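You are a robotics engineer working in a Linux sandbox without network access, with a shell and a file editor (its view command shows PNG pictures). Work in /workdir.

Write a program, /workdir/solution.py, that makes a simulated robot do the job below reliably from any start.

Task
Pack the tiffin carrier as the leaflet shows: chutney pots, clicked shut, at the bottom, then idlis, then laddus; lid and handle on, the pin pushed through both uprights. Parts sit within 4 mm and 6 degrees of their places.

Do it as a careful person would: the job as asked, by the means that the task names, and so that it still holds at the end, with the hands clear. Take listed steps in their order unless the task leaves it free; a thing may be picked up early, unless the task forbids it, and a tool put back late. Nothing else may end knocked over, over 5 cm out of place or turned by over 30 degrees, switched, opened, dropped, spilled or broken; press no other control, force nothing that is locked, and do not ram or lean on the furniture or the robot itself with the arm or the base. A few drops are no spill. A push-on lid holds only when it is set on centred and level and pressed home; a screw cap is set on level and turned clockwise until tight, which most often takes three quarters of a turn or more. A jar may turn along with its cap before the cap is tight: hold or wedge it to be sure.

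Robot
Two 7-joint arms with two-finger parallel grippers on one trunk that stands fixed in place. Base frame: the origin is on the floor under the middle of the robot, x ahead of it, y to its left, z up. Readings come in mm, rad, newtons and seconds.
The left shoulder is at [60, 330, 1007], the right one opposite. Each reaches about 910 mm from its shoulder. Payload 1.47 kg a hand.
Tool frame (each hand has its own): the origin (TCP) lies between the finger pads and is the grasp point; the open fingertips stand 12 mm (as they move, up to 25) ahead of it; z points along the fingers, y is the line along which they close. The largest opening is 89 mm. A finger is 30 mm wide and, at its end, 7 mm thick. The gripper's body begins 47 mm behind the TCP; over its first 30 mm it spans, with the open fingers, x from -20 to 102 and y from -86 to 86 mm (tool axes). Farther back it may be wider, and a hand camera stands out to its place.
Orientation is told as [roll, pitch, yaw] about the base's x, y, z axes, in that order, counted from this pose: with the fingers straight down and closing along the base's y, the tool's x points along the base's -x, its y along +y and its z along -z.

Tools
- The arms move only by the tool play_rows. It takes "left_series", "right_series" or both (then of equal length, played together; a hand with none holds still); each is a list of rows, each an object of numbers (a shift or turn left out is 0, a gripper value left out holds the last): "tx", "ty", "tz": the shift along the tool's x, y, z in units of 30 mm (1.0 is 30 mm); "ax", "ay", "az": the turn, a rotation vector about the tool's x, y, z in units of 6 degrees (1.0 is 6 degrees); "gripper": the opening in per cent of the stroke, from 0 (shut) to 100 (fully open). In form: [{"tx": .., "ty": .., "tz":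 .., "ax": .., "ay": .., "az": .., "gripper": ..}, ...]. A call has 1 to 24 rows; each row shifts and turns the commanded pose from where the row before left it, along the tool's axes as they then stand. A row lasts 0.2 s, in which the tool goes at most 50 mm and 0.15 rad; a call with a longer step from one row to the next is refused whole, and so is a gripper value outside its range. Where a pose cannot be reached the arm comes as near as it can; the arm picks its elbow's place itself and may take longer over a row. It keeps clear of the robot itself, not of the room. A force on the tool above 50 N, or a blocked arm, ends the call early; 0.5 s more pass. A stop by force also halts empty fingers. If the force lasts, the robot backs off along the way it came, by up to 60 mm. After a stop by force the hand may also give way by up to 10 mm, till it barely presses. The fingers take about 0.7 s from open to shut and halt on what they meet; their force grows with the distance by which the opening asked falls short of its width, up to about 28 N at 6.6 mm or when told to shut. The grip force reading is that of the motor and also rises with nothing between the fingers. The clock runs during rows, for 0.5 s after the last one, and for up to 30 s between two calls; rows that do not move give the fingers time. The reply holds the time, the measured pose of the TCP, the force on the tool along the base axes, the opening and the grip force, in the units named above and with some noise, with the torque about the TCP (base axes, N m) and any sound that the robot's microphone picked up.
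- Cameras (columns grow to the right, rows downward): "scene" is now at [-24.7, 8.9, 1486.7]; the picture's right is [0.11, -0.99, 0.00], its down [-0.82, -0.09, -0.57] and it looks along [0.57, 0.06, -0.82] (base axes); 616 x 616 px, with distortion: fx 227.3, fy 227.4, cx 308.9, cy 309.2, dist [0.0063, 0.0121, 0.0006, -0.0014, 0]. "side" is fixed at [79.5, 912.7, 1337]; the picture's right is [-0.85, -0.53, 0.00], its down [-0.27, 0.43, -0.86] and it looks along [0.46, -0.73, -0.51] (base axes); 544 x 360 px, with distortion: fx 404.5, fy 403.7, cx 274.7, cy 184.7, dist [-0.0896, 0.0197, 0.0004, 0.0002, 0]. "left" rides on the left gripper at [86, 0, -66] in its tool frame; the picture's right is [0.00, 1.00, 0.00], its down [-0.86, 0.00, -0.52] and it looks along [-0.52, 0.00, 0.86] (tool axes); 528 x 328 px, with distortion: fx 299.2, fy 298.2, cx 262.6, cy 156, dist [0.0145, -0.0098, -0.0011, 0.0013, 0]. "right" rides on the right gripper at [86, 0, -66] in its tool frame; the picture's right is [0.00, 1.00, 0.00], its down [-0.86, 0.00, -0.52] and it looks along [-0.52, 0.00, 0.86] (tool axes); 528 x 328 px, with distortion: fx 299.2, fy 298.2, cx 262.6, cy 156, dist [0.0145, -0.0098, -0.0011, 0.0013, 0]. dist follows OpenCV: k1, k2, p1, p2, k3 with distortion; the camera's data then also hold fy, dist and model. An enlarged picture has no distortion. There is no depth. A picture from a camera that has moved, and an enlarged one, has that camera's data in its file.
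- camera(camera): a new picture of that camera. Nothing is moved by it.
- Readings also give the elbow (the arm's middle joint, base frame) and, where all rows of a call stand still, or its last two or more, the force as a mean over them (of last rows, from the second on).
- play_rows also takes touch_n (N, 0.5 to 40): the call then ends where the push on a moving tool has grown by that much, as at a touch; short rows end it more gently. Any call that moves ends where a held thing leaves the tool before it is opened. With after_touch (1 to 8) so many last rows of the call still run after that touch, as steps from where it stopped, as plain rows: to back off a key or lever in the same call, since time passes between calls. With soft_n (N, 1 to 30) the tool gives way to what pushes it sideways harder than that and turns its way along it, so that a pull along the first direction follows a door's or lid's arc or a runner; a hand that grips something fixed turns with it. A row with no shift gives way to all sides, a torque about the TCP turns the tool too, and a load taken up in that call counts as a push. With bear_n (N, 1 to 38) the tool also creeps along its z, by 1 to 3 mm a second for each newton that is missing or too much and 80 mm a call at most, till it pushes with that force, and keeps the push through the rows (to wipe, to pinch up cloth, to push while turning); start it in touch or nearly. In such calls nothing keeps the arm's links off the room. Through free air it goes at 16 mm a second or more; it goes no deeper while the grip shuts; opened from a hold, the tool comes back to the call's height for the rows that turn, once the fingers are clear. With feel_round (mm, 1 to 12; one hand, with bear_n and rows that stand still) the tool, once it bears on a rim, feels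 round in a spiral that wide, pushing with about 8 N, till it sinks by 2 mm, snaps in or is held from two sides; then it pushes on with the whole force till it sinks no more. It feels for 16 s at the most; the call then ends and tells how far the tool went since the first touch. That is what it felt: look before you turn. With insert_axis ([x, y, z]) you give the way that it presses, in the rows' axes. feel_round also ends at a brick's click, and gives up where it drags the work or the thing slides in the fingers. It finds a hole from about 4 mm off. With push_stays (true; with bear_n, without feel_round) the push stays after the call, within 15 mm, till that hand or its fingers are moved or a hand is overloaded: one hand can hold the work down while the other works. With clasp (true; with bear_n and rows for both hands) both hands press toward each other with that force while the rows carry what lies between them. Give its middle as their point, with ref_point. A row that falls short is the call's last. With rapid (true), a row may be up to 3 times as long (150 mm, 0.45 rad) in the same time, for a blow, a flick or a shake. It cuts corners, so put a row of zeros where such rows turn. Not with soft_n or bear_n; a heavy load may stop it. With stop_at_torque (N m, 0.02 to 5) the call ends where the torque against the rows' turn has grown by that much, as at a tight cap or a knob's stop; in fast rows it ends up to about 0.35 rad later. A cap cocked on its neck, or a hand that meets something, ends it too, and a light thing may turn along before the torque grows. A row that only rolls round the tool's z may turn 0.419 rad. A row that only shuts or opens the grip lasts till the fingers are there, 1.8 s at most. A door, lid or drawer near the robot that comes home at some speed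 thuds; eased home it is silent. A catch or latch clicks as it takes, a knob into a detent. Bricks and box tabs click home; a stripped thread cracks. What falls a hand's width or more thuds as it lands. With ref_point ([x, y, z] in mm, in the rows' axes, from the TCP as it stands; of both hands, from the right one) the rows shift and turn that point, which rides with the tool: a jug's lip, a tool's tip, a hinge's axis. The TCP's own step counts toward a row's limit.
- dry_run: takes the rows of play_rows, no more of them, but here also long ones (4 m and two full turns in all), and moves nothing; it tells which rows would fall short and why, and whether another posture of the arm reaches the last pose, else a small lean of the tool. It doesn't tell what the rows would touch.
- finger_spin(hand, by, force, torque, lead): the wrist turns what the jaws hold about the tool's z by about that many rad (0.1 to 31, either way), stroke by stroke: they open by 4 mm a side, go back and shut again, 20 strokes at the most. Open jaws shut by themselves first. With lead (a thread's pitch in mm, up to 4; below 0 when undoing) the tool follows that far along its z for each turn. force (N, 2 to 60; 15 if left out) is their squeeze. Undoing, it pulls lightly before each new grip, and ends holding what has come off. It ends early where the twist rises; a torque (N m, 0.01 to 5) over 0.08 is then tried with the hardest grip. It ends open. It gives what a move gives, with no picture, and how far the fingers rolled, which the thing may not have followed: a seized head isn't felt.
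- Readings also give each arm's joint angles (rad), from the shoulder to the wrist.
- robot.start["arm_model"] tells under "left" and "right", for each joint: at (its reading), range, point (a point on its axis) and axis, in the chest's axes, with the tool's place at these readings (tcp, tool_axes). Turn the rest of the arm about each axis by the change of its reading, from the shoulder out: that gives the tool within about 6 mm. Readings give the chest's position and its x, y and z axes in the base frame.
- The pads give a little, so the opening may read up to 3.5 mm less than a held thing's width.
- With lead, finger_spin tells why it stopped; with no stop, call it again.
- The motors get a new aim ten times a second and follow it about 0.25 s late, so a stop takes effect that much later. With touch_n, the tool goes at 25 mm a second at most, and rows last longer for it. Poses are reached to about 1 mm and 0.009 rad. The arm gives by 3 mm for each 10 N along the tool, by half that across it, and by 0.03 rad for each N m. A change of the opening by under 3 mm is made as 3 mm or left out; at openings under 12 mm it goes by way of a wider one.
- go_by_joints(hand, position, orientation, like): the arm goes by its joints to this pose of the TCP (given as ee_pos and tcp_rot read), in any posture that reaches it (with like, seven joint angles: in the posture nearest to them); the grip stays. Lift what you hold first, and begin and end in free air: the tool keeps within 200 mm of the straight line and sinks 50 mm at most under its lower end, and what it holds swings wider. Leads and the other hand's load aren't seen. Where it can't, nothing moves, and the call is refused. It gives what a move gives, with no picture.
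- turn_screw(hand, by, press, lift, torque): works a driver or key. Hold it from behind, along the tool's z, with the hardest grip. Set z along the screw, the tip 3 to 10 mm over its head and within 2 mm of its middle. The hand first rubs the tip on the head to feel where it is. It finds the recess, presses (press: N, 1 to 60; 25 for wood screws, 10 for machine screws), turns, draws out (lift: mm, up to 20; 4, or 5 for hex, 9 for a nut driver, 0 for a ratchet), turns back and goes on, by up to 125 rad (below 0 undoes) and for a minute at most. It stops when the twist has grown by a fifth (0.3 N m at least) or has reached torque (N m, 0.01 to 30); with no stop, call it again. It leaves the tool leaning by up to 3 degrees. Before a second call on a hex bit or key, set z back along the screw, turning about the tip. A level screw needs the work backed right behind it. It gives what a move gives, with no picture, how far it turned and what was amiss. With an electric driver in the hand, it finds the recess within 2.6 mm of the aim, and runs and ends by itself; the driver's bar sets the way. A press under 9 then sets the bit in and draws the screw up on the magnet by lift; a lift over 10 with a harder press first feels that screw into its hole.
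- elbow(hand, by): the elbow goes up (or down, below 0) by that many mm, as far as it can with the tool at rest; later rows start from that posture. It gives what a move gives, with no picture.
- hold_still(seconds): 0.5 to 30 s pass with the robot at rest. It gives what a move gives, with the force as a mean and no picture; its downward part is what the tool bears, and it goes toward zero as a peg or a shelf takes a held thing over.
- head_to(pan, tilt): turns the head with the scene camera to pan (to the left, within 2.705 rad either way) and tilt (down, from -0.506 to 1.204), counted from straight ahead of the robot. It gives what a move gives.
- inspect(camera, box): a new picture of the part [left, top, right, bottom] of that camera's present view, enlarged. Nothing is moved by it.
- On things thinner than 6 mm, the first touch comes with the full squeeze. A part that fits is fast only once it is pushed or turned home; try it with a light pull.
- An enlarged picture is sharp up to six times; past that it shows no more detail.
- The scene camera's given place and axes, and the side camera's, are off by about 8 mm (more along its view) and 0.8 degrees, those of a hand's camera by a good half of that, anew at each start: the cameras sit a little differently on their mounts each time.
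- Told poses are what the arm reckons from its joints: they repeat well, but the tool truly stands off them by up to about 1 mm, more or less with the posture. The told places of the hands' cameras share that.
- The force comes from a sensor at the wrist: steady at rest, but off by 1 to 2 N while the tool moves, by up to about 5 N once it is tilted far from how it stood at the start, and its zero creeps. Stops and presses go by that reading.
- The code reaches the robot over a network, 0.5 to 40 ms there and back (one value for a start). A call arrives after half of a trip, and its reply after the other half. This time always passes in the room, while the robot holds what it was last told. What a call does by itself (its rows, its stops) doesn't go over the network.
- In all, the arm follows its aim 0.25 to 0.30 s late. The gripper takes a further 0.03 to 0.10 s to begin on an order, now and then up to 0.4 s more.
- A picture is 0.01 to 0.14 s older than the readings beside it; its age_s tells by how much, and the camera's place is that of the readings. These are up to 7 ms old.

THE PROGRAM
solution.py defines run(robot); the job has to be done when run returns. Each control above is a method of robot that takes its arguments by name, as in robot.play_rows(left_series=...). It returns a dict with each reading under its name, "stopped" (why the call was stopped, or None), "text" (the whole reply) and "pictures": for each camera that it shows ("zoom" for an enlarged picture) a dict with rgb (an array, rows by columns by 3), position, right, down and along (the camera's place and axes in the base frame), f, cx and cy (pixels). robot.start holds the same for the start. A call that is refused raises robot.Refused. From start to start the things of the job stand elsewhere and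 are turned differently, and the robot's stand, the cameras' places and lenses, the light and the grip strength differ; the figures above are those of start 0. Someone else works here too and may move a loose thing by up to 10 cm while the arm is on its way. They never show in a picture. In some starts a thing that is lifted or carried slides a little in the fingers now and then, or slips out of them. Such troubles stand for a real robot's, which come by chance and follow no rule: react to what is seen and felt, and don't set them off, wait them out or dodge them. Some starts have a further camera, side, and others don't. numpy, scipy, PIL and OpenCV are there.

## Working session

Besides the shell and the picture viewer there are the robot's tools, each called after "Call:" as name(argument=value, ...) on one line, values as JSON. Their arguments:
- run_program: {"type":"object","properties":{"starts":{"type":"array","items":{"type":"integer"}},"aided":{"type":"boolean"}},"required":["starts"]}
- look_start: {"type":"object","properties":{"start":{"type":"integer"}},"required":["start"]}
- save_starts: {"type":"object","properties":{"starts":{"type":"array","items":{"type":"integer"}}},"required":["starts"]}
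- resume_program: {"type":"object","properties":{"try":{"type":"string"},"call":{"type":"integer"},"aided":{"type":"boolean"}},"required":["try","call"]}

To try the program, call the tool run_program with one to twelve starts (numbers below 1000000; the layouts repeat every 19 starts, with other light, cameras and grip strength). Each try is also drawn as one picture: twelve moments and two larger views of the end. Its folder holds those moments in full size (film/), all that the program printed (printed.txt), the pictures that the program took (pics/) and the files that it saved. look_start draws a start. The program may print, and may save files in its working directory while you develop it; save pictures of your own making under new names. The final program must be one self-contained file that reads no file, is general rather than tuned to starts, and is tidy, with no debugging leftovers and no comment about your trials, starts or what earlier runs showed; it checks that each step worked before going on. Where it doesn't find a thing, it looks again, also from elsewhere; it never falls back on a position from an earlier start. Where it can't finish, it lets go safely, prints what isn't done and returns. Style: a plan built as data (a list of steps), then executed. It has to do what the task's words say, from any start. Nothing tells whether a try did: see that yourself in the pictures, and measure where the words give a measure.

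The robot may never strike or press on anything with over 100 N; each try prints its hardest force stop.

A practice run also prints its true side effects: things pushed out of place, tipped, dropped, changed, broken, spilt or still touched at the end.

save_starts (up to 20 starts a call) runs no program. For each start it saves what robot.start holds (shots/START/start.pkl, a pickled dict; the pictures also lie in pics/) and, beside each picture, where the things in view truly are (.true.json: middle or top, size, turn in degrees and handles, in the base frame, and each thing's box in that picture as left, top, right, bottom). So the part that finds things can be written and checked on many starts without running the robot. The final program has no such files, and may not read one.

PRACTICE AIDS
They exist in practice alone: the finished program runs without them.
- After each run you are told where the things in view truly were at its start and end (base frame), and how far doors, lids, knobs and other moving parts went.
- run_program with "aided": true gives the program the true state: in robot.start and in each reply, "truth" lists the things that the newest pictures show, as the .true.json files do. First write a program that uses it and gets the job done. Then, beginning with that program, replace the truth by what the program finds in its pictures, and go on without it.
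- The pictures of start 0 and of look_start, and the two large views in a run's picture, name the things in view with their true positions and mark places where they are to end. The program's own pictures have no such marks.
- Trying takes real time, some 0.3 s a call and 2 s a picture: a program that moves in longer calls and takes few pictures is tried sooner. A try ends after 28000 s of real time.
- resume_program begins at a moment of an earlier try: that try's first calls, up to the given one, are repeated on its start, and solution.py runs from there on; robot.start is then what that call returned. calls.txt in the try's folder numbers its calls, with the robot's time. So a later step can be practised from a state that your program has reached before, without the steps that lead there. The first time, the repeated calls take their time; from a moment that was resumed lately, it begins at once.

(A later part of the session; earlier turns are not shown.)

```bash
cd /workdir; cat src/e_world.py src/f_plan.py
```

```text
# ---------------------------------------------------------------- the cameras and what they have seen

TABLE_HEIGHT = 740.0                           # a first guess; the calibration measures it
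HEAD_TURN = {"pan": 0.1, "tilt": 0.95}
HEAD_STRIPS = ((-660, -160), (-220, 300), (240, 760))
CALIBRATION_LOOKS = ((380, 60, 0), (370, 60, 20), (370, 180, 20), (390, 180, 0), (370, 300, 20), (380, 300, 0))
MARGINS = {"frame": 2.0, "leaflet": 8.0, "wall": 8.0}


class Eyes:
    """Takes enlarged pictures, and knows how each camera sits and how it shows the table."""

    def __init__(self, robot):
        self.robot, self.lenses = robot, dict(robot.start["pictures"])
        self.mounting, self.tint, self.head = {}, {}, None

    def take(self, camera, box=None, **corrections):
        rows, columns = self.lenses[camera]["rgb"].shape[:2]
        box = [0, 0, columns, rows] if box is None else [int(round(side)) for side in box]
        picture = self.robot.inspect(camera=camera, box=box)["pictures"]["zoom"]
        return View({**picture, **corrections}, self.mounting.get(camera), self.tint.get(camera))

    def box_round(self, camera, where, points):
        """The part of a camera's view that just holds the points, with the camera at that pose."""
        lens = self.lenses[camera]
        size = np.array(lens["rgb"].shape[1::-1], float)
        local = where.inverse()(points)
        spots = np.array([lens["cx"], lens["cy"]]) + lens["f"] * local[:, :2] / np.maximum(local[:, 2:], 1.0)
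        low, high = np.clip(spots.min(0), 0, size), np.clip(spots.max(0), 0, size)
        half = size * np.clip(((high - low) / size).max(), 1 / 6, 1.0) / 2
        middle = np.clip((low + high) / 2, half, size - half)
        return [*(middle - half), *(middle + half)]

    def by_head(self):
        """The table from the head, in three pictures."""
        if self.head is None:
            self.robot.head_to(**HEAD_TURN)
            self.head = self.take("scene").told
        strips = [block([230, y0, TABLE_HEIGHT], [930, y1, TABLE_HEIGHT], 400) for y0, y1 in HEAD_STRIPS]
        return [self.take("scene", self.box_round("scene", self.head, strip)) for strip in strips]

    def by_hand(self, arm, points=None, box=None):
        """A hand camera's picture of the points, or of a box of its view, with the fingers left out."""
        camera = arm.pose * LENS * self.mounting.get(arm.side, Pose([0, 0, 0]))
        part = box if points is None else self.box_round(arm.side, camera, points)
        view = self.take(arm.side, part, position=arm.pose(LENS.p))
        view.tool, view.opening = view.told * LENS.inverse(), arm.width
        if box is None:
            view.hide([view.tool(block(*corners, 100)) for corners in finger_boxes(arm.width)], 0.5)
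        return view

    def learn_tint(self, camera, views):
        self.tint[camera] = table_colour([view.rgb for view in views])
        for view in views:
            view.table = self.tint[camera]

    def calibrate(self, arm, target):
        """Calibrates an arm's camera over a spot of the table. Returns the views and the table's height."""
        views, fingers = [], None
        for distance, yaw, lean in CALIBRATION_LOOKS[::1 if arm.twist(arm.pose) < 0 else -1]:
            arm.go(viewpoint(target, distance, yaw, lean), opening=60.0)
            arm.tuck()
            views.append(self.by_hand(arm, box=[44, 0, 484, 273]))
            fingers = fingers or self.by_hand(arm, box=[114, 140, 414, 328])
        self.learn_tint(arm.side, views)
        self.mounting[arm.side], height = calibrate_hand(views, fingers, target)
        return views, height


def surround(clouds, margin):
    """The points of these clouds, spread out by a margin."""
    return np.vstack([cloud + margin * heading(angle) for cloud in clouds for angle in range(0, 360, 60)])


class World:
    """The table and the things on it."""

    def __init__(self, top):
        self.top, self.things = top, []
        self.wall = Thing("wall", standing([600, top[:, 1].min() + 5.0, self.z]))

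    @property
    def z(self):
        return self.top[0, 2]

    def loose(self, kind):
        return [thing for thing in self.things if thing.kind == kind and not thing.packed]

    def packed(self, *kinds):
        return [thing for thing in self.things if thing.packed and (not kinds or thing.kind in kinds)]

    @property
    def frame(self):
        return self.packed("frame")[0]

    @property
    def tier(self):
        """The uppermost of the frame, the tins in it and the lid."""
        return max(self.packed("frame", "tin", "lid"), key=lambda thing: thing.pose.p[2])

    @property
    def missing(self):
        """How many of each kind are not accounted for."""
        return {kind: sign.count - sum(thing.kind == kind for thing in self.things) for kind, sign in SIGNS.items()}

    @property
    def skyline(self):
        return self.z + (FRAME_HEIGHT + 34.0 if self.packed("handle") else FRAME_HEIGHT)

    def clouds(self, but=None):
        return {thing: np.vstack(thing.solids) for thing in [*self.things, self.wall] if thing is not but}

    def obstacles(self, place, but=None):
        """The things round a place, the nearest first: the points of each, and the margin to keep from them."""
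        found = []
        for thing, cloud in self.clouds(but).items():
            cloud = cloud[np.linalg.norm((cloud - place)[:, :2], axis=1) < 100.0 + 1.2 * (cloud[:, 2] - place[2])]
            if len(cloud):
                found.append((cloud, MARGINS.get(thing.kind, 0.0)))
        return sorted(found, key=lambda entry: np.linalg.norm(entry[0] - place - 40.0 * UP, axis=1).min())

    def seat(self, kind, spot):
        """Where a thing belongs, given its spot in the frame."""
        middle = self.tier if kind in SMALL else self.frame
        place = Pose([*middle.pose.p[:2], self.z], self.frame.pose.R) * spot
        return Pose([*self.room_for_cap(self.pot_at(place)), place.p[2]], place.R) if kind == "cap" else place

    def room_for_cap(self, pot):
        """The spot nearest to a pot's middle at which a cap clears the other caps and the tin's wall."""
        spot, middle = pot.pose.p[:2], self.tier.pose.p[:2]
        for _ in range(4):
            for other in (cap.pose.p[:2] for cap in self.packed("cap")):
                spot = other + unit(spot - other) * max(apart(spot, other), 2 * CAP_RADIUS + 0.4)
            spot = middle + unit(spot - middle) * min(apart(spot, middle), TIN_INNER - CAP_RADIUS - 0.3)
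        return spot

    def peer_in(self, view, thing):
        """Leaves out of a view what hides a thing that lies in the uppermost tin."""
        view.confine(self.tier.pose(circle(TIN_INNER - 1.0, TIN_HEIGHT)))
        nearer = [other for other in self.packed(*SMALL) if other is not thing and other.pose.p[2] > thing.pose.p[2] - 2
                  and apart(other.pose.p, view.camera.p) < apart(thing.pose.p, view.camera.p) + 10.0]
        view.hide([solid for other in nearer for solid in other.solids], 0.5)

    def pot_at(self, place):
        return min(self.packed("pot"), key=lambda pot: apart(pot.pose.p, place.p))

    def move_carrier(self, thing, pose):
        """Notes that a packed thing is now at that pose, and all others with it."""
        change = standing(pose.p, pose.yaw) * standing(thing.pose.p, thing.pose.yaw).inverse()
        for other in self.packed():
            other.pose = change * other.pose

    def measure_carrier(self, views, reach=6.0, turn=4.0):
        """Measures the carrier by its uppermost tier and its uprights. Returns whether it was there."""
        tier, frame = self.tier, self.frame
        outline = {"frame": disc_outline, "tin": rim_outline, "lid": lid_outline}[tier.kind]
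        pose, support, share = centre(views, outline, tier.pose, reach)
        if support < 0.4 or share * len(views) < 0.15:
            return False
        self.move_carrier(tier, pose)
        above = FRAME_FLOOR if tier is frame else pose.p[2] - self.z + (TIN_HEIGHT if tier.kind == "tin" else 6.0)
        outline = functools.partial(upright_outline, above=above)
        pose = search(best_view(views, frame.solids[1]), outline, spun(frame.pose, turn, 1.0))
        play = 0.01 if tier is frame else 1.0
        pose, support, share = fit(views, outline, pose, (play, play, 0, 0, 0, 3), reach=2.0)
        if support > 0.3 and share * len(views) > 0.25:
            self.move_carrier(frame, Pose(frame.pose.p, pose.R))
            frame.pose = pose
        return True

    def take_in(self, views, top=None):
        """Adds the missing things that the views show."""
        for view in views:
            for thing in self.packed() + self.loose("leaflet"):
                view.hide([np.vstack(thing.solids)] if thing.kind == "leaflet" else thing.solids, 2.0)
        for thing in scan(views, self.top if top is None else top, self.missing, self.things):
            thing.packed = thing.kind == "frame"
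            self.things.append(thing)
        for tray, thing in itertools.product(self.loose("tray"), self.things):
            if thing.kind in FOOD and not thing.packed:
                thing.pose = Pose(thing.pose.p, tray.pose.R)

    def room_chart(self, but):
        """A chart of how far each spot of the table lies from its edge and from all things but these."""
        chart = Chart(self.top.min(0) - 10, self.top.max(0) + 10, 2.0)
        free = cv2.fillConvexPoly(np.zeros(chart.shape, np.uint8), np.int32((self.top[:, :2] - chart.low) / 2.0), 1)
        for thing in self.things:
            if thing not in but:
                cv2.fillConvexPoly(free, np.int32(np.round((thing.footprint - chart.low) / 2.0)), 0)
        room = 2.0 * cv2.distanceTransform(free, cv2.DIST_L2, 5)
        return lambda places: sample(room, (np.asarray(places)[..., :2] - chart.low) / 2.0)
# ---------------------------------------------------------------- planning grasps

LIFT = 55.0                                    # every grasp is entered and left by this much of straight way
EASY_REACH = 620.0                             # from a shoulder, seen from above
CARRIER_YAW = -90.0                            # the pin then goes in from the right
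ALL_ROUND = tuple(range(0, 360, 15))


@dataclass(frozen=True)
class Grip:
    """How a kind of thing is held."""
    width: float
    height: float                              # of the grasp point, over the thing's origin
    tips: float                                # how far the fingertips reach past the grasp point
    stations: tuple = ((0, 0, 0),)             # x and y of the grasp point, and the tool's yaw
    spins: tuple = ALL_ROUND                   # turns that leave the thing as it was
    leans: tuple = (0, -4, 4, -8, 8, -12, 12, -16, 16, -22, 22)
    rolls: tuple = (0,)
    shifts: tuple = (0,)                       # of the fingers along their own width
    ground: float = -99.0                      # the fingertips' corners stay above this height
    room: float = 16.0                         # the fingers come down this much wider than the thing
    release: float = 16.0                      # and let go this much wider

    def holds(self):
        """The ways to hold the thing, as the tool's pose in the thing's frame."""
        for (x, y, yaw), lean, roll, shift in itertools.product(self.stations, self.leans, self.rolls, self.shifts):
            hold = tool_pose([x, y, self.height], yaw, lean, roll) * Pose([shift, 0, self.tips - tip_ahead(self.width)])
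            lowest = hold([[-15, 0, tip_ahead(self.width)], [15, 0, tip_ahead(self.width)]])[:, 2].min()
            yield hold.raised(max(0.0, self.ground - lowest))


FACETS = 90.0 + 11.25 * np.arange(-2.5, 3)     # a tin's wall is made of flat strips; the fingers take one by its middle
RIM_STATIONS = tuple((*(56.2 * heading(azimuth))[:2], azimuth + side) for azimuth in FACETS for side in (-90, 90))
GRIPS = {
    "frame": Grip(3, 162, 14, ((UPRIGHT, 0, 90), (UPRIGHT, 0, -90)), (0, 180), (0, -10, 10, -20, 20), room=26),
    "tin": Grip(5.2, 36, 12, RIM_STATIONS, (0, 180), (0, -10, 10, -20, 20), room=22),
    "pot": Grip(44, 22, 8, shifts=(-3, 3), release=4),
    "cap": Grip(49.5, 4, 3, shifts=(-3, 3), ground=0.8, room=14, release=3.6),
    "idli": Grip(48, 13, 7, spins=tuple(range(0, 360, 36)), shifts=(-2.5, 2.5), ground=4, room=9, release=4),
    "laddu": Grip(38, 17, 7, spins=tuple(range(0, 360, 36)), shifts=(-4, 4), room=10, release=4),
    "lid": Grip(48, 15, 3.5, leans=(0, -6, 6, -12, 12), ground=10),
    "handle": Grip(18, BAR_HEIGHT, 15, spins=(0, 180), leans=(0, -10, 10), rolls=(0, -10, 10, -20, 20), room=20),
    "pin": Grip(16, 0, 10, ((-5, 0, 180),), (0,), (0, -10, 10), (0, -10, 10), room=18, release=12),
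}


@dataclass
class Move:
    """One thing's way from where it is to a place."""
    arm: Arm
    thing: Thing
    grasp: Pose                                # the tool in the thing's frame
    opening: float                             # of the fingers as they come down on it
    spin: Pose                                 # the thing in the frame of its place
    cost: float


def clearance(tool, boxes, cloud):
    """How far the points stay from these boxes of the tool frame; below 0 some lie inside."""
    local = np.float32(tool.R.T @ (cloud - tool.p).T)
    local = local[:, np.all((local.T > boxes[:, 0].min(0) - 20) & (local.T < boxes[:, 1].max(0) + 20), 1)]
    if local.size == 0:
        return 20.0
    middles, halves = np.float32(boxes.mean(1)).T, np.float32(boxes[:, 1] - boxes[:, 0]).T / 2
    outside = np.abs(local[:, None] - middles[..., None]) - halves[..., None]
    deepest = float(outside.max(0).min())
    return deepest if deepest < 0 else float(np.sqrt(np.sum(np.maximum(outside, 0) ** 2, 0).min()))


@functools.lru_cache(maxsize=32)
def hand_boxes(opening):
    return np.vstack([finger_boxes(opening), BODY_BOXES])


def cruising(world, tool, load=None):
    """The tool's pose raised till the fingers, and a load given in the tool frame, pass over everything."""
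    points = block([-16, -40, 0], [16, 40, 25], 100) if load is None else np.vstack([load, [0, 0, 25]])
    return tool.raised(world.skyline + 13.0 - tool(points)[:, 2].min())


def crowding(tool, boxes, obstacles, give=0.0):
    """How tight it is for the hand among the obstacles, of which those without a margin may give way by so much."""
    cost = 0.0
    for cloud, margin in obstacles:
        gap = clearance(tool, boxes, cloud) - margin
        if gap < (0.0 if margin else -give):
            return np.inf
        cost += max(0.0, 8.0 / (gap + 2.0) - 0.5) if gap > 0 else 3.5 - 3.0 * gap
    return cost


def straining(world, arm, tool, load, obstacles):
    """How hard it is for an arm to come down to a tool pose with that load; infinite where it cannot."""
    slack = min(arm.slack(tool), arm.slack(tool.raised(LIFT)))
    if slack < 3.0:
        return np.inf
    high, cost = cruising(world, tool, load), 40.0 / (slack + 5.0)
    inward = arm.within_reach(high).p - high.p
    if not inward.any():
        return cost
    boxes = np.vstack([hand_boxes(60.0), [[load.min(0), load.max(0)]]])
    return cost + 0.02 * np.linalg.norm(inward) + crowding(tool.raised(LIFT + 10).shifted(inward), boxes, obstacles)


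def plan_move(world, arms, thing, place):
    """The least awkward way to bring a thing to a place in one grasp, or None."""
    def cheapest(pose, turns, opening, obstacles, give, budget):
        """For each arm, the cost and the turn of the best way to hold the thing at that pose."""
        choice, boxes = {arm: (budget[arm], None) for arm in arms if budget[arm] > 0}, hand_boxes(opening)
        for turn in (standing([0, 0, 0], angle) for angle in turns if choice):
            tool = pose * turn * hold
            tight = crowding(tool, boxes, obstacles, give)
            for arm in (arm for arm in choice if tight < choice[arm][0]):
                cost = tight + straining(world, arm, tool, load, obstacles)
                choice[arm] = (cost, turn) if cost < choice[arm][0] else choice[arm]
        return {arm: found for arm, found in choice.items() if found[1]}

    grip, best = GRIPS[thing.kind], None
    at_pick, at_place = world.obstacles(thing.pose.p, thing), world.obstacles(place.p, thing)
    spins = ALL_ROUND if thing.kind in ROUND else grip.spins
    opening = grip.width + (grip.release if world.frame.gap_to(thing.pose.p) < 0 else grip.room)
    arms = [arm for arm in arms if max(apart(pose.p, arm.shoulder) for pose in (thing.pose, place)) < 860.0]
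    for hold in grip.holds():
        load, ceiling = hold.inverse()(np.vstack(SOLIDS[thing.kind])[::5]), best.cost if best else 1e3
        base = {arm: 0.08 * hold.tilt + 0.01 * max(0.0, apart(thing.pose.p, arm.shoulder) - 500.0) for arm in arms}
        budget = {arm: ceiling - base[arm] for arm in arms}
        placing = cheapest(place, spins, grip.width + grip.release, at_place, 2.5, budget)
        budget = {arm: ceiling - base[arm] - placing[arm][0] if arm in placing else 0.0 for arm in arms}
        for arm, (picking, at) in cheapest(thing.pose, grip.spins, opening, at_pick, 0.5, budget).items():
            cost = base[arm] + placing[arm][0] + picking
            if best is None or cost < best.cost:
                best = Move(arm, thing, at * hold, opening, placing[arm][1] * at.inverse(), cost)
    return best


def free_spots(world, arms, thing):
    """Places on the table where a thing could be set down to be taken anew, the best first."""
    places = world.frame.pose.p + square(300, 20)
    room = world.room_chart([thing])(places) - np.linalg.norm(np.vstack(SOLIDS[thing.kind])[:, :2], axis=1).max()
    stretch = np.array([max(apart(place, arm.shoulder) for arm in arms) for place in places])
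    costs = np.maximum(stretch - EASY_REACH, 0) + 3 * np.maximum(30 - room, 0) + 0.1 * np.linalg.norm(places - thing.pose.p, axis=1)
    return [standing(places[k], CARRIER_YAW).raised(8.0 if thing.kind == "pin" else 0.0) for k in np.argsort(costs) if room[k] > 8.0]


def carrier_spot(world, arms):
    """Where the carrier should stand for both hands to work on it; the way there has to be free."""
    start = world.frame.pose.p
    room = world.room_chart(world.packed())
    places = start + square(200, 5)
    ways = start + np.linspace(0, 1, 25)[:, None, None] * (places - start)
    radius = 68.0 if world.packed("tin") else 64.5
    free = room(ways).min(0) >= min(radius + 4.0, room(start[None])[0] - 0.5)
    costs = sum(np.maximum(np.linalg.norm((places - arm.shoulder)[:, :2], axis=1) - EASY_REACH, 0) ** 2 / 50 for arm in arms)
    costs += np.maximum(radius + 25 - room(places), 0) ** 2 / 20 + 0.05 * np.linalg.norm(places - start, axis=1)
    costs[len(places) // 2] -= 12.0
    return standing(places[np.where(free, costs, np.inf).argmin()], CARRIER_YAW)


def plan_carry(world, arms, goal):
    """The arm, its hold on an upright, and the carrier's poses on the way to goal; or None."""
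    start, grip, best = world.frame.pose, GRIPS["frame"], (np.inf, None)
    obstacles = [np.vstack(thing.solids) for thing in world.things if not thing.packed]
    for turn in (wrap(goal.yaw - start.yaw, 180), wrap(goal.yaw - start.yaw + 180, 360)):
        rows = max(np.linalg.norm(goal.p - start.p) / 10.0, abs(turn) / 4.0)
        way = [standing(start.p + s * (goal.p - start.p), start.yaw + s * turn) for s in [0, *gently(rows)]]
        for arm, hold, spin in itertools.product(arms, grip.holds(), grip.spins):
            hold = standing([0, 0, 0], spin) * hold
            tools = [pose * hold for pose in way]
            slack = min(arm.slack(tool) for tool in [*tools[::2], tools[0].raised(40), tools[-1].raised(40)])
            cost = 40.0 / (slack + 5.0) + 0.15 * hold.tilt + 0.01 * abs(turn) if slack > 3.0 else np.inf
            if cost < best[0] and min(clearance(tool, hand_boxes(30), c) for tool in tools[::3] for c in obstacles) > 8.0:
                best = (cost, (arm, hold, way))
    return best[1]


def lookouts(world, arm, target, obstacles):
    """Two poses from which an arm's camera sees a spot of the carrier from directions far apart."""
    poses = [viewpoint(target, 300.0, yaw, lean) for yaw in range(100, 261, 20) for lean in range(-10, 81, 10)]
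    poses = [pose for pose in poses if arm.slack(pose) > 10.0 and cruising(world, pose).p[2] < pose.p[2]
             and all(clearance(pose, hand_boxes(STROKE), cloud) >= 15.0 for cloud in obstacles)]

    def worth(pair):
        first, second = (world.frame.pose.R.T @ pose.R @ GAZE for pose in pair)
        return abs(np.cross(first, second)[0]) + 1.2 * min(abs(first[0]), abs(second[0]), 0.5)

    if len(poses) < 2:
        raise Trouble(f"the {arm.side} hand finds no place to watch from")
    return sorted(max(itertools.combinations(poses, 2), key=worth), key=lambda pose: pose.angle_to(arm.pose))
```

```bash
cd /workdir; cat src/g_job.py
```

```text
# ---------------------------------------------------------------- the job

@dataclass
class Load:
    """A thing in a hand."""
    arm: Arm
    thing: Thing
    inside: Pose                               # the thing in the tool frame

    @property
    def points(self):
        return self.inside(np.vstack(SOLIDS[self.thing.kind])[::5])


class Job:
    """The robot at its table. The public methods are the actions of the plan."""

    def __init__(self, robot):
        readings = dict(robot.start)
        self.arms = [Arm(robot, readings, side) for side in ("left", "right")]
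        self.eyes, self.world, self.load = Eyes(robot), None, None
        self.attempt = 0

    # ---- moving about

    def _park(self, arm):
        home = np.array([380.0, np.sign(arm.shoulder[1]) * 340.0, 1200.0])
        if np.linalg.norm(arm.pose.p - home) < 30.0:
            return
        if self.world is None and abs(arm.aim.p[1]) > 450.0:
            arm.swing_up(home[2] + 60.0)       # the hand may hang over the wall beside the table, or behind it
        goal = tool_pose(home, 120.0 if arm.twist(arm.pose) < 0 else 240.0)
        arm.drive(self._flight(arm, goal))
        arm.tuck()

    def _flight(self, arm, goal):
        """Rows that lead up, across over everything, and down to a pose."""
        if self.world is None:
            return arm.route(goal)
        load = self.load.points if self.load and self.load.arm is arm else None
        ends = [arm.within_reach(max(pose, cruising(self.world, pose, load), key=lambda p: p.p[2])) for pose in (arm.aim, goal)]
        stops = [pose for pose, end in zip(ends, (arm.aim, goal)) if np.linalg.norm(pose.p - end.p) > 3.0]
        rows = arm.route(*stops, goal)
        return [arm.within_reach(row) for row in rows[:-1]] + [goal]

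    def _travel(self, arm, goal, opening=None):
        for other in self.arms:
            if other is not arm:
                self._park(other)
        nearby = apart(arm.aim.p, goal.p) < 12.0 and arm.aim.angle_to(goal) < 8.0
        arm.drive(arm.route(goal) if nearby else self._flight(arm, goal), opening)
        if cruising(self.world, goal).p[2] < goal.p[2] + 5.0:
            arm.tuck()

    def _hover(self, arm, tool, higher=0.0, opening=None):
        """Goes to the height of passage over a tool pose."""
        load = self.load.points if self.load else None
        self._travel(arm, arm.within_reach(cruising(self.world, tool, load).raised(higher)), opening)

    # ---- looking

    def look_at_table(self, _step):
        """Calibrates the cameras and finds the things."""
        self.world = None
        for arm in self.arms[::-1]:
            self._park(arm)
        self.eyes.mounting.clear()
        tiles = self.eyes.by_head()
        self.eyes.learn_tint("scene", tiles)
        front = table_top(tiles, TABLE_HEIGHT)[:, 0].min()
        middle = np.array([np.clip(front + 170.0, 430.0, 530.0) + 25.0 * self.attempt, 60.0, TABLE_HEIGHT])
        views, heights = [], []
        for arm in self.arms:
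            seen, height = self.eyes.calibrate(arm, middle + [0, np.sign(arm.shoulder[1]) * 235.0, 0])
            views, heights = views + seen[::2], heights + [height]
            self._park(arm)
        middle[2] = np.mean(heights)
        self.eyes.mounting["scene"] = calibrate_head(tiles, views, middle)
        self.world = World(table_top(tiles, middle[2]))
        self.world.take_in(tiles)
        for kind, count in self.world.missing.items():
            if count:
                self._look_around(kind)
        if not self.world.packed("frame"):
            raise Trouble("the frame was not found")

    def _look_around(self, kind):
        """Looks for missing things with the hand cameras, from all over the table."""
        front = self.world.top[:, 0].min()
        for y, x, yaw in ((120, 350, 180), (450, 350, 120), (450, 120, 240), (120, 120, 180),
                          (-100, 120, 180), (-350, 120, 120), (-350, 350, 240), (-100, 350, 180)):
            if not self.world.missing[kind]:
                return
            arm = self.arms[y < 0]
            self._travel(arm, arm.within_reach(viewpoint([front + x, y, self.world.z], 380.0, yaw, 22.0)), STROKE)
            self.world.take_in([self.eyes.by_hand(arm)])

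    def _survey(self):
        """Finds the carrier and all loose things anew."""
        for arm in self.arms:
            self._park(arm)
        tiles, world = self.eyes.by_head(), self.world
        frame = world.packed("frame")
        world.things = world.loose("leaflet") + (world.packed() if world.packed("tin") else [])
        if world.packed() and not world.measure_carrier(tiles, 9.0):
            world.measure_carrier(tiles, 110.0, 45.0)
        world.take_in(tiles)
        if not world.packed():
            world.things += frame
        self._face_frame()

    def _face_frame(self):
        """The frame looks the same from both ends; its x is taken to point to the side of the pin's knob."""
        frame = self.world.frame
        if not self.world.packed("pot") and abs(wrap(frame.pose.yaw - CARRIER_YAW)) > 90.0:
            frame.pose = frame.pose * standing([0, 0, 0], 180.0)

    def _look_at_carrier(self, arm, reach=7.0, turn=4.0):
        """Measures the carrier from where the hand is."""
        world = self.world
        clouds = [world.tier.pose(circle(TIN_OUTER, TIN_HEIGHT if world.tier.kind == "tin" else 4.0, 1.0))]
        if arm.pose.p[2] > world.skyline:
            clouds.append(world.frame.pose(block([-64, -8, 170], [64, 8, 180])))
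        if not world.measure_carrier([self._picture(arm, clouds, reach)], reach, turn):
            raise Trouble("the carrier is not where it was")

    def _picture(self, arm, clouds, margin):
        """A hand camera's picture of these solids, with the hand's load left out."""
        view = self.eyes.by_hand(arm, surround(clouds, margin))
        if self.load and self.load.arm is arm:
            view.hide([(view.tool * self.load.inside)(cloud) for cloud in SOLIDS[self.load.thing.kind]], 1.5)
        return view

    def _measure_load(self):
        """Looks how the load sits in the fingers."""
        load = self.load
        kind, grip = load.thing.kind, GRIPS[load.thing.kind]
        if not self._holding():
            raise Trouble(f"the {kind} slipped from the fingers")
        view = self.eyes.by_hand(load.arm, surround([load.arm.pose(load.points)], 6.0))
        pivot = standing(view.tool([0, 0, tip_ahead(grip.width) - grip.tips]), tool_angles(view.tool)[0])
        pose, sureness = in_fingers(view, kind, view.tool * load.inside, pivot)
        if sureness < 0.7 * SIGNS[kind].sure:
            raise Trouble(f"the {kind} is not in the fingers as it should be")
        load.inside = view.tool.inverse() * pose

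    def _find(self, arm, thing, reach=8.0, turn=6.0):
        """Measures a thing from where the hand is. Returns whether it was there."""
        view = self._picture(arm, thing.solids, reach + 6.0)
        if thing.kind in SMALL and self.world.frame.gap_to(thing.pose.p) < 0:
            self.world.peer_in(view, thing)
        pose, sureness = locate([view], thing.kind, thing.pose, reach, turn)
        if sureness > 0.85 * SIGNS[thing.kind].sure:
            thing.pose = pose
        return sureness > 0.85 * SIGNS[thing.kind].sure

    # ---- taking and giving

    def _close(self, arm, kind):
        """Shuts the fingers on a thing: fully on a hard one, and on food till they just hold it."""
        width = GRIPS[kind].width
        if kind not in FOOD:
            arm.grip(0.0, wait=1)
            if abs(arm.width - width) > (2.0 if kind == "frame" else 3.5):
                raise Trouble(f"the fingers did not close on the {kind}")
            return
        asked = width - 2.3
        for _ in range(4):
            arm.grip(asked, wait=3)
            squeeze = self._steady_squeeze(arm)
            if squeeze > 1.3:
                return
            asked -= 1.3 if squeeze < 0.4 else 0.7
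            arm.grip(asked + 9.0)
        raise Trouble(f"the fingers did not find the {kind}")

    @staticmethod
    def _steady_squeeze(arm):
        before = arm.squeeze
        for _ in range(4):
            arm.force()
            if abs(arm.squeeze - before) < 0.6:
                break
            before = arm.squeeze
        return arm.squeeze

    def _holding(self):
        arm, kind = self.load.arm, self.load.thing.kind
        return arm.squeeze > 0.5 and arm.width > GRIPS[kind].width - (2.0 if kind == "frame" else 8.0 if kind in FOOD else 4.0)

    def _pick(self, move):
        arm, thing = move.arm, move.thing
        self._travel(arm, (thing.pose * move.grasp).raised(LIFT), move.opening)
        if not self._find(arm, thing):
            raise Trouble(f"the {thing.kind} is not where it was")
        goal = thing.pose * move.grasp
        if arm.feel(goal, via=[goal.raised(LIFT - 8.0)]) > 2.5:
            raise Trouble(f"the fingers met something on their way to the {thing.kind}")
        self._close(arm, thing.kind)
        inside = arm.pose.inverse() * thing.pose
        inside.p[1] = move.grasp.inverse().p[1]
        self.load = Load(arm, thing, inside)
        arm.go(arm.aim.raised(LIFT), speed=120.0)
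        if not self._holding():
            raise Trouble(f"the {thing.kind} slipped from the fingers")

    def _let_go(self, height):
        """Lets go of the load, which rests at that height, and lifts the hand off."""
        load, self.load = self.load, None
        pose = load.arm.pose * load.inside
        load.thing.pose = standing([*pose.p[:2], height], pose.yaw)
        load.arm.grip(load.arm.width + GRIPS[load.thing.kind].release, wait=1)
        load.arm.go(load.arm.within_reach(load.arm.aim.raised(LIFT)), speed=120.0)

    def _set_down(self, place):
        """Sets the load down at a place on the table."""
        arm, soft = self.load.arm, self.load.thing.kind in FOOD
        goal = place * self.load.inside.inverse()
        self._travel(arm, goal.raised(LIFT))
        arm.feel(goal, 2.5 if soft else 4.0, beyond=0.0 if soft else 3.0)
        self._let_go(place.p[2])

    def recover(self):
        """Puts back what is held, clears the hands and looks at the table again."""
        for arm in self.arms:
            arm.aim = arm.pose
            if self.world and arm.aim.p[2] < self.world.skyline + 20.0 and not (self.load and self.load.arm is arm):
                arm.follow(arm.route(arm.within_reach(arm.aim.raised(LIFT)), speed=80.0))
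        if self.load and self._holding():
            arm = self.load.arm
            arm.follow(arm.route(arm.within_reach(arm.aim.raised(20.0)), speed=80.0))
            self._set_down(self.load.thing.pose)
        self.load = None
        if self.world:
            self._survey()

    # ---- the steps

    def stand_carrier(self, _step):
        """Carries the frame, with what is in it, to where both hands can work on it."""
        world, goal = self.world, carrier_spot(self.world, self.arms)
        if apart(goal.p, world.frame.pose.p) > 1.0 or abs(wrap(goal.yaw - world.frame.pose.yaw, 180)) > 8.0:
            for looked in (False, True):
                plan = plan_carry(world, self.arms, goal)
                if plan is None:
                    raise Trouble("no hand can carry the frame")
                arm, hold, way = plan
                self._hover(arm, way[0] * hold, 0.0 if looked else 30.0, GRIPS["frame"].room)
                self._look_at_carrier(arm)
            start = world.frame.pose * hold
            if arm.feel(start, via=[start.raised(36.0)]) > 2.5:
                raise Trouble("the fingers met something on their way to the upright")
            self._close(arm, "frame")
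            try:
                arm.drive(arm.route(start.raised(6.0), speed=20.0) + [(pose * hold).raised(6.0) for pose in way[1:]])
            finally:
                arm.feel(arm.aim.raised(start.p[2] - arm.aim.p[2] - 1.0), beyond=6.0)
                arm.grip(GRIPS["frame"].room, wait=1)
                moved = arm.pose * hold.inverse()
                world.move_carrier(world.frame, standing([*moved.p[:2], world.z], moved.yaw))
            self._hover(arm, arm.aim, 30.0)
            self._look_at_carrier(arm, 9.0, 8.0)
        self._face_frame()

    def _choose(self, step):
        """The easiest way to bring a thing to the step's place; one that is out of reach is fetched first."""
        world = self.world
        if not world.loose(step.kind):
            self._look_around(step.kind)
        things = sorted(world.loose(step.kind), key=lambda thing: apart(thing.pose.p, world.frame.pose.p))
        if not things:
            raise Trouble(f"no {step.kind} was found")
        seat = world.seat(step.kind, step.spot)
        for thing in things[:1] if world.frame.gap_to(things[0].pose.p) < 0 else things:
            move = plan_move(world, self.arms, thing, seat)
            if move:
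                return move
        for place in free_spots(world, self.arms, things[0])[:12:3]:
            fetch = plan_move(world, self.arms, things[0], place)
            if fetch and plan_move(world, self.arms, Thing(step.kind, place * fetch.spin), seat):
                self._pick(fetch)
                self._set_down(place * fetch.spin)
                move = plan_move(world, self.arms, things[0], seat)
                if move:
                    return move
        raise Trouble(f"no hand can bring the {step.kind} to its place")

    def _aim(self, step, move):
        """The tool's pose that puts the load in its place."""
        return self.world.seat(step.kind, step.spot) * move.spin * self.load.inside.inverse()

    def _sight(self, step, move):
        """Measures the load and its place from where the hand is."""
        self._measure_load()
        self._look_at_carrier(move.arm)
        if step.kind == "cap" and move.arm.pose.p[2] < self.world.skyline:
            self._find(move.arm, self.world.pot_at(self.world.seat(step.kind, step.spot)), 3.0, 0.0)

    def _lower(self, step, move):
        """Lowers the load into its place, trying a little aside where it rests too high. Returns whether it is down."""
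        arm, world, soft = move.arm, self.world, step.kind in FOOD
        seat, via = self._aim(step, move), []
        if step.kind in SMALL:
            inward = INWARD[step.kind] * unit((world.tier.pose.p - world.seat(step.kind, step.spot).p) * [1, 1, 0])
            clear = SOLIDS[step.kind][0][:, 2].max() + 3.0
            arm.settle(seat.raised(LIFT - 5.0).shifted(inward))
            via = [seat.raised(clear + 4.0).shifted(inward), seat.raised(clear)]
        for nudge in NUDGES.get(step.kind, [(0, 0)]):
            goal = seat.shifted(world.frame.pose.R @ [*nudge, 0.0])
            if not via:
                arm.settle(goal.raised(arm.aim.p[2] - goal.p[2]))
            short = arm.feel(goal.raised(0.5 if soft else 0.0), 2.5 if soft else 4.0, 0.0 if soft else 6.0, via)
            if short < 3.0 or (step.kind in SMALL and short > 8.0):
                return short < 3.0
            via = []
            arm.go(arm.aim.raised(6.0), speed=60.0)
        return False

    def _snap_shut(self, arm, cap):
        """Presses a cap that lies on its pot home with the shut fingers."""
        yaw, lean, _ = tool_angles(arm.aim)
        tool = tool_pose(cap.pose([0, 0, CAP_HEIGHT]), yaw, lean) * Pose([np.clip(2.0 * lean, -10, 10), 0, -tip_ahead(0.0)])
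        self._travel(arm, tool.raised(LIFT), 0.0)
        snapped = abs(arm.feel(tool, beyond=6.0)) < 6.0 and arm.press(28.0)
        arm.go(arm.aim.raised(LIFT), speed=120.0)
        arm.grip(60.0)
        if not snapped:
            raise Trouble("the cap does not click shut")

    def _check(self, arm, thing, step):
        """Looks whether a thing sits in its place, and counts it as packed if so."""
        if step.kind in SMALL:
            self._look_at_carrier(arm)
        if not self._find(arm, thing):
            raise Trouble(f"the {step.kind} is not seen in its place")
        off = apart(thing.pose.p, self.world.seat(step.kind, step.spot).p)
        if off > TOLERANCE:
            raise Trouble(f"the {step.kind} sits {off:.1f} mm from its place")
        thing.packed = True

    def pack(self, step):
        """Brings a thing to its place in the carrier."""
        move = self._choose(step)
        arm = move.arm
        if step.kind not in SMALL:
            self._hover(arm, self.world.seat(step.kind, step.spot) * move.spin * move.grasp, 25.0, 60.0)
            self._look_at_carrier(arm)
        self._pick(move)
        for _ in range(3):
            self._hover(arm, self._aim(step, move))
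            self._sight(step, move)
            if step.kind in SMALL:
                self._travel(arm, self._aim(step, move).raised(LIFT))
                self._sight(step, move)
            if self._lower(step, move):
                break
        else:
            raise Trouble(f"the {step.kind} does not go down into its place")
        shut = step.kind != "cap" or arm.press(20.0)
        self._let_go(self.world.seat(step.kind, step.spot).p[2])
        if not shut:
            self._snap_shut(arm, move.thing)
        self._check(arm, move.thing, step)

    def _watch_pin(self, watcher):
        """Measures the pin and the uprights with the other hand's camera. Returns their poses."""
        world, load = self.world, self.load
        hand = [load.arm.pose(block(*corners, 8.0)) for corners in hand_boxes(load.arm.width)]
        spot, views = world.frame.pose([30, 0, HOLE_HEIGHT]), []
        for pose in lookouts(world, watcher, spot, [np.vstack(hand), *world.clouds(but=load.thing).values()]):
            watcher.drive(self._flight(watcher, pose), STROKE)
            views.append(self.eyes.by_hand(watcher, world.frame.pose(block([-75, -15, 140], [150, 15, 190], 50))))
            views[-1].hide(hand)
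        outline = functools.partial(upright_outline, above=HOLE_HEIGHT - 5.5)
        frame, support, _ = fit(views, outline, world.frame.pose, (2, 2, 2, 0, 0, 2))
        pin = load.arm.pose * load.inside
        pin = search(views[0], shaft_outline, [pin], square(6, 1.5, [UP]))
        pin, pin_support, _ = fit(views, shaft_outline, pin, (3, 3, 3, 0, 3, 3))
        if min(support, pin_support) < 0.3:
            raise Trouble("the pin and the holes are not seen clearly")
        return pin, frame

    def lock(self, step):
        """Pushes the pin through both uprights."""
        world, move = self.world, self._choose(step)
        arm, watcher = move.arm, self.arms[move.arm is self.arms[0]]
        self._hover(arm, world.seat("pin", step.spot) * move.spin * move.grasp, 25.0, 60.0)
        self._look_at_carrier(arm)
        self._pick(move)
        drawn = Pose([-(PIN_TIP - step.spot.p[0] + UPRIGHT + 12.0), 0, 0])
        self._travel(arm, world.seat("pin", step.spot) * drawn * self.load.inside.inverse())
        pin, frame = self._watch_pin(watcher)
        goal = frame * step.spot * pin.inverse() * arm.pose
        along = (frame * step.spot).R[:, 0]
        arm.settle(goal.shifted(drawn.p[0] * along))
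        free = arm.force()
        for depth in (20.0, 124.0, 146.0, -drawn.p[0]):
            short = arm.feel(goal.shifted((drawn.p[0] + depth) * along), 4.0)
            arm.force()
        self._let_go(world.seat("pin", step.spot).p[2])
        self._check(arm, move.thing, step)

    def clear_hands(self, _step):
        for arm in self.arms:
            self._park(arm)


# ---------------------------------------------------------------- the plan

TOLERANCE = 3.0
ATTEMPTS = 5
INWARD = {"pot": 2.0, "cap": 3.0, "idli": 3.0, "laddu": 0.0}     # off the tin's wall, while passing its rim
CROSS = [(0, 0), (1.5, 0), (-1.5, 0), (0, 2), (0, -2), (3, 0), (-3, 0)]
NUDGES = {                                     # tries round the aim, in the frame's axes
    "tin": CROSS, "lid": CROSS, "handle": CROSS,
    "cap": [(0, 0)] + [1.6 * heading(azimuth)[:2] for azimuth in (0, 180, 60, 240, 120, 300)],
}


@dataclass(frozen=True)
class Step:
    name: str
    action: object
    kind: str = None
    spot: Pose = None                          # the thing's place in the frame


def tin(level):
    return Step(f"put tin {level + 1} in the frame", Job.pack, "tin", Pose([0, 0, FRAME_FLOOR + level * TIN_PITCH]))


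def three(verb, kind, level, radius, over_floor=0.0):
    height = FRAME_FLOOR + level * TIN_PITCH + TIN_FLOOR + over_floor
    return [Step(f"{verb} {kind} {number}", Job.pack, kind, standing(radius * heading(azimuth) + height * UP, azimuth))
            for number, azimuth in enumerate((90, 210, 330), 1)]


PLAN = [
    Step("look at the table", Job.look_at_table),
    Step("stand the frame within reach", Job.stand_carrier),
    tin(0),
    *three("pack", "pot", 0, 29.6),
    *three("click on", "cap", 0, 29.6, POT_HEIGHT - 5.0),
    Step("stand the carrier within reach of the tray", Job.stand_carrier),
    tin(1),
    *three("pack", "idli", 1, 29.3),
    tin(2),
    *three("pack", "laddu", 2, 24.0),
    Step("put the lid on", Job.pack, "lid", Pose([0, 0, 135.0])),
    Step("put the handle on", Job.pack, "handle", Pose([0, 0, 154.0])),
    Step("push the pin through", Job.lock, "pin", standing([82.2, 0, HOLE_HEIGHT], 180.0)),
    Step("clear the hands", Job.clear_hands),
]


def carry_out(job, step):
    """Tries a step till it is done. Returns whether it is."""
    for job.attempt in range(ATTEMPTS):
        try:
            if job.attempt:
                job.recover()
            step.action(job, step)
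            return True
        except Trouble as trouble:
            print(f"{step.name}: {trouble}")
    return False


def run(robot):
    job = Job(robot)
    for number, step in enumerate(PLAN):
        if not carry_out(job, step):
            print("Not done:", "; ".join(rest.name for rest in PLAN[number:]))
            job.recover()
            return
    print("The carrier is packed.")
```

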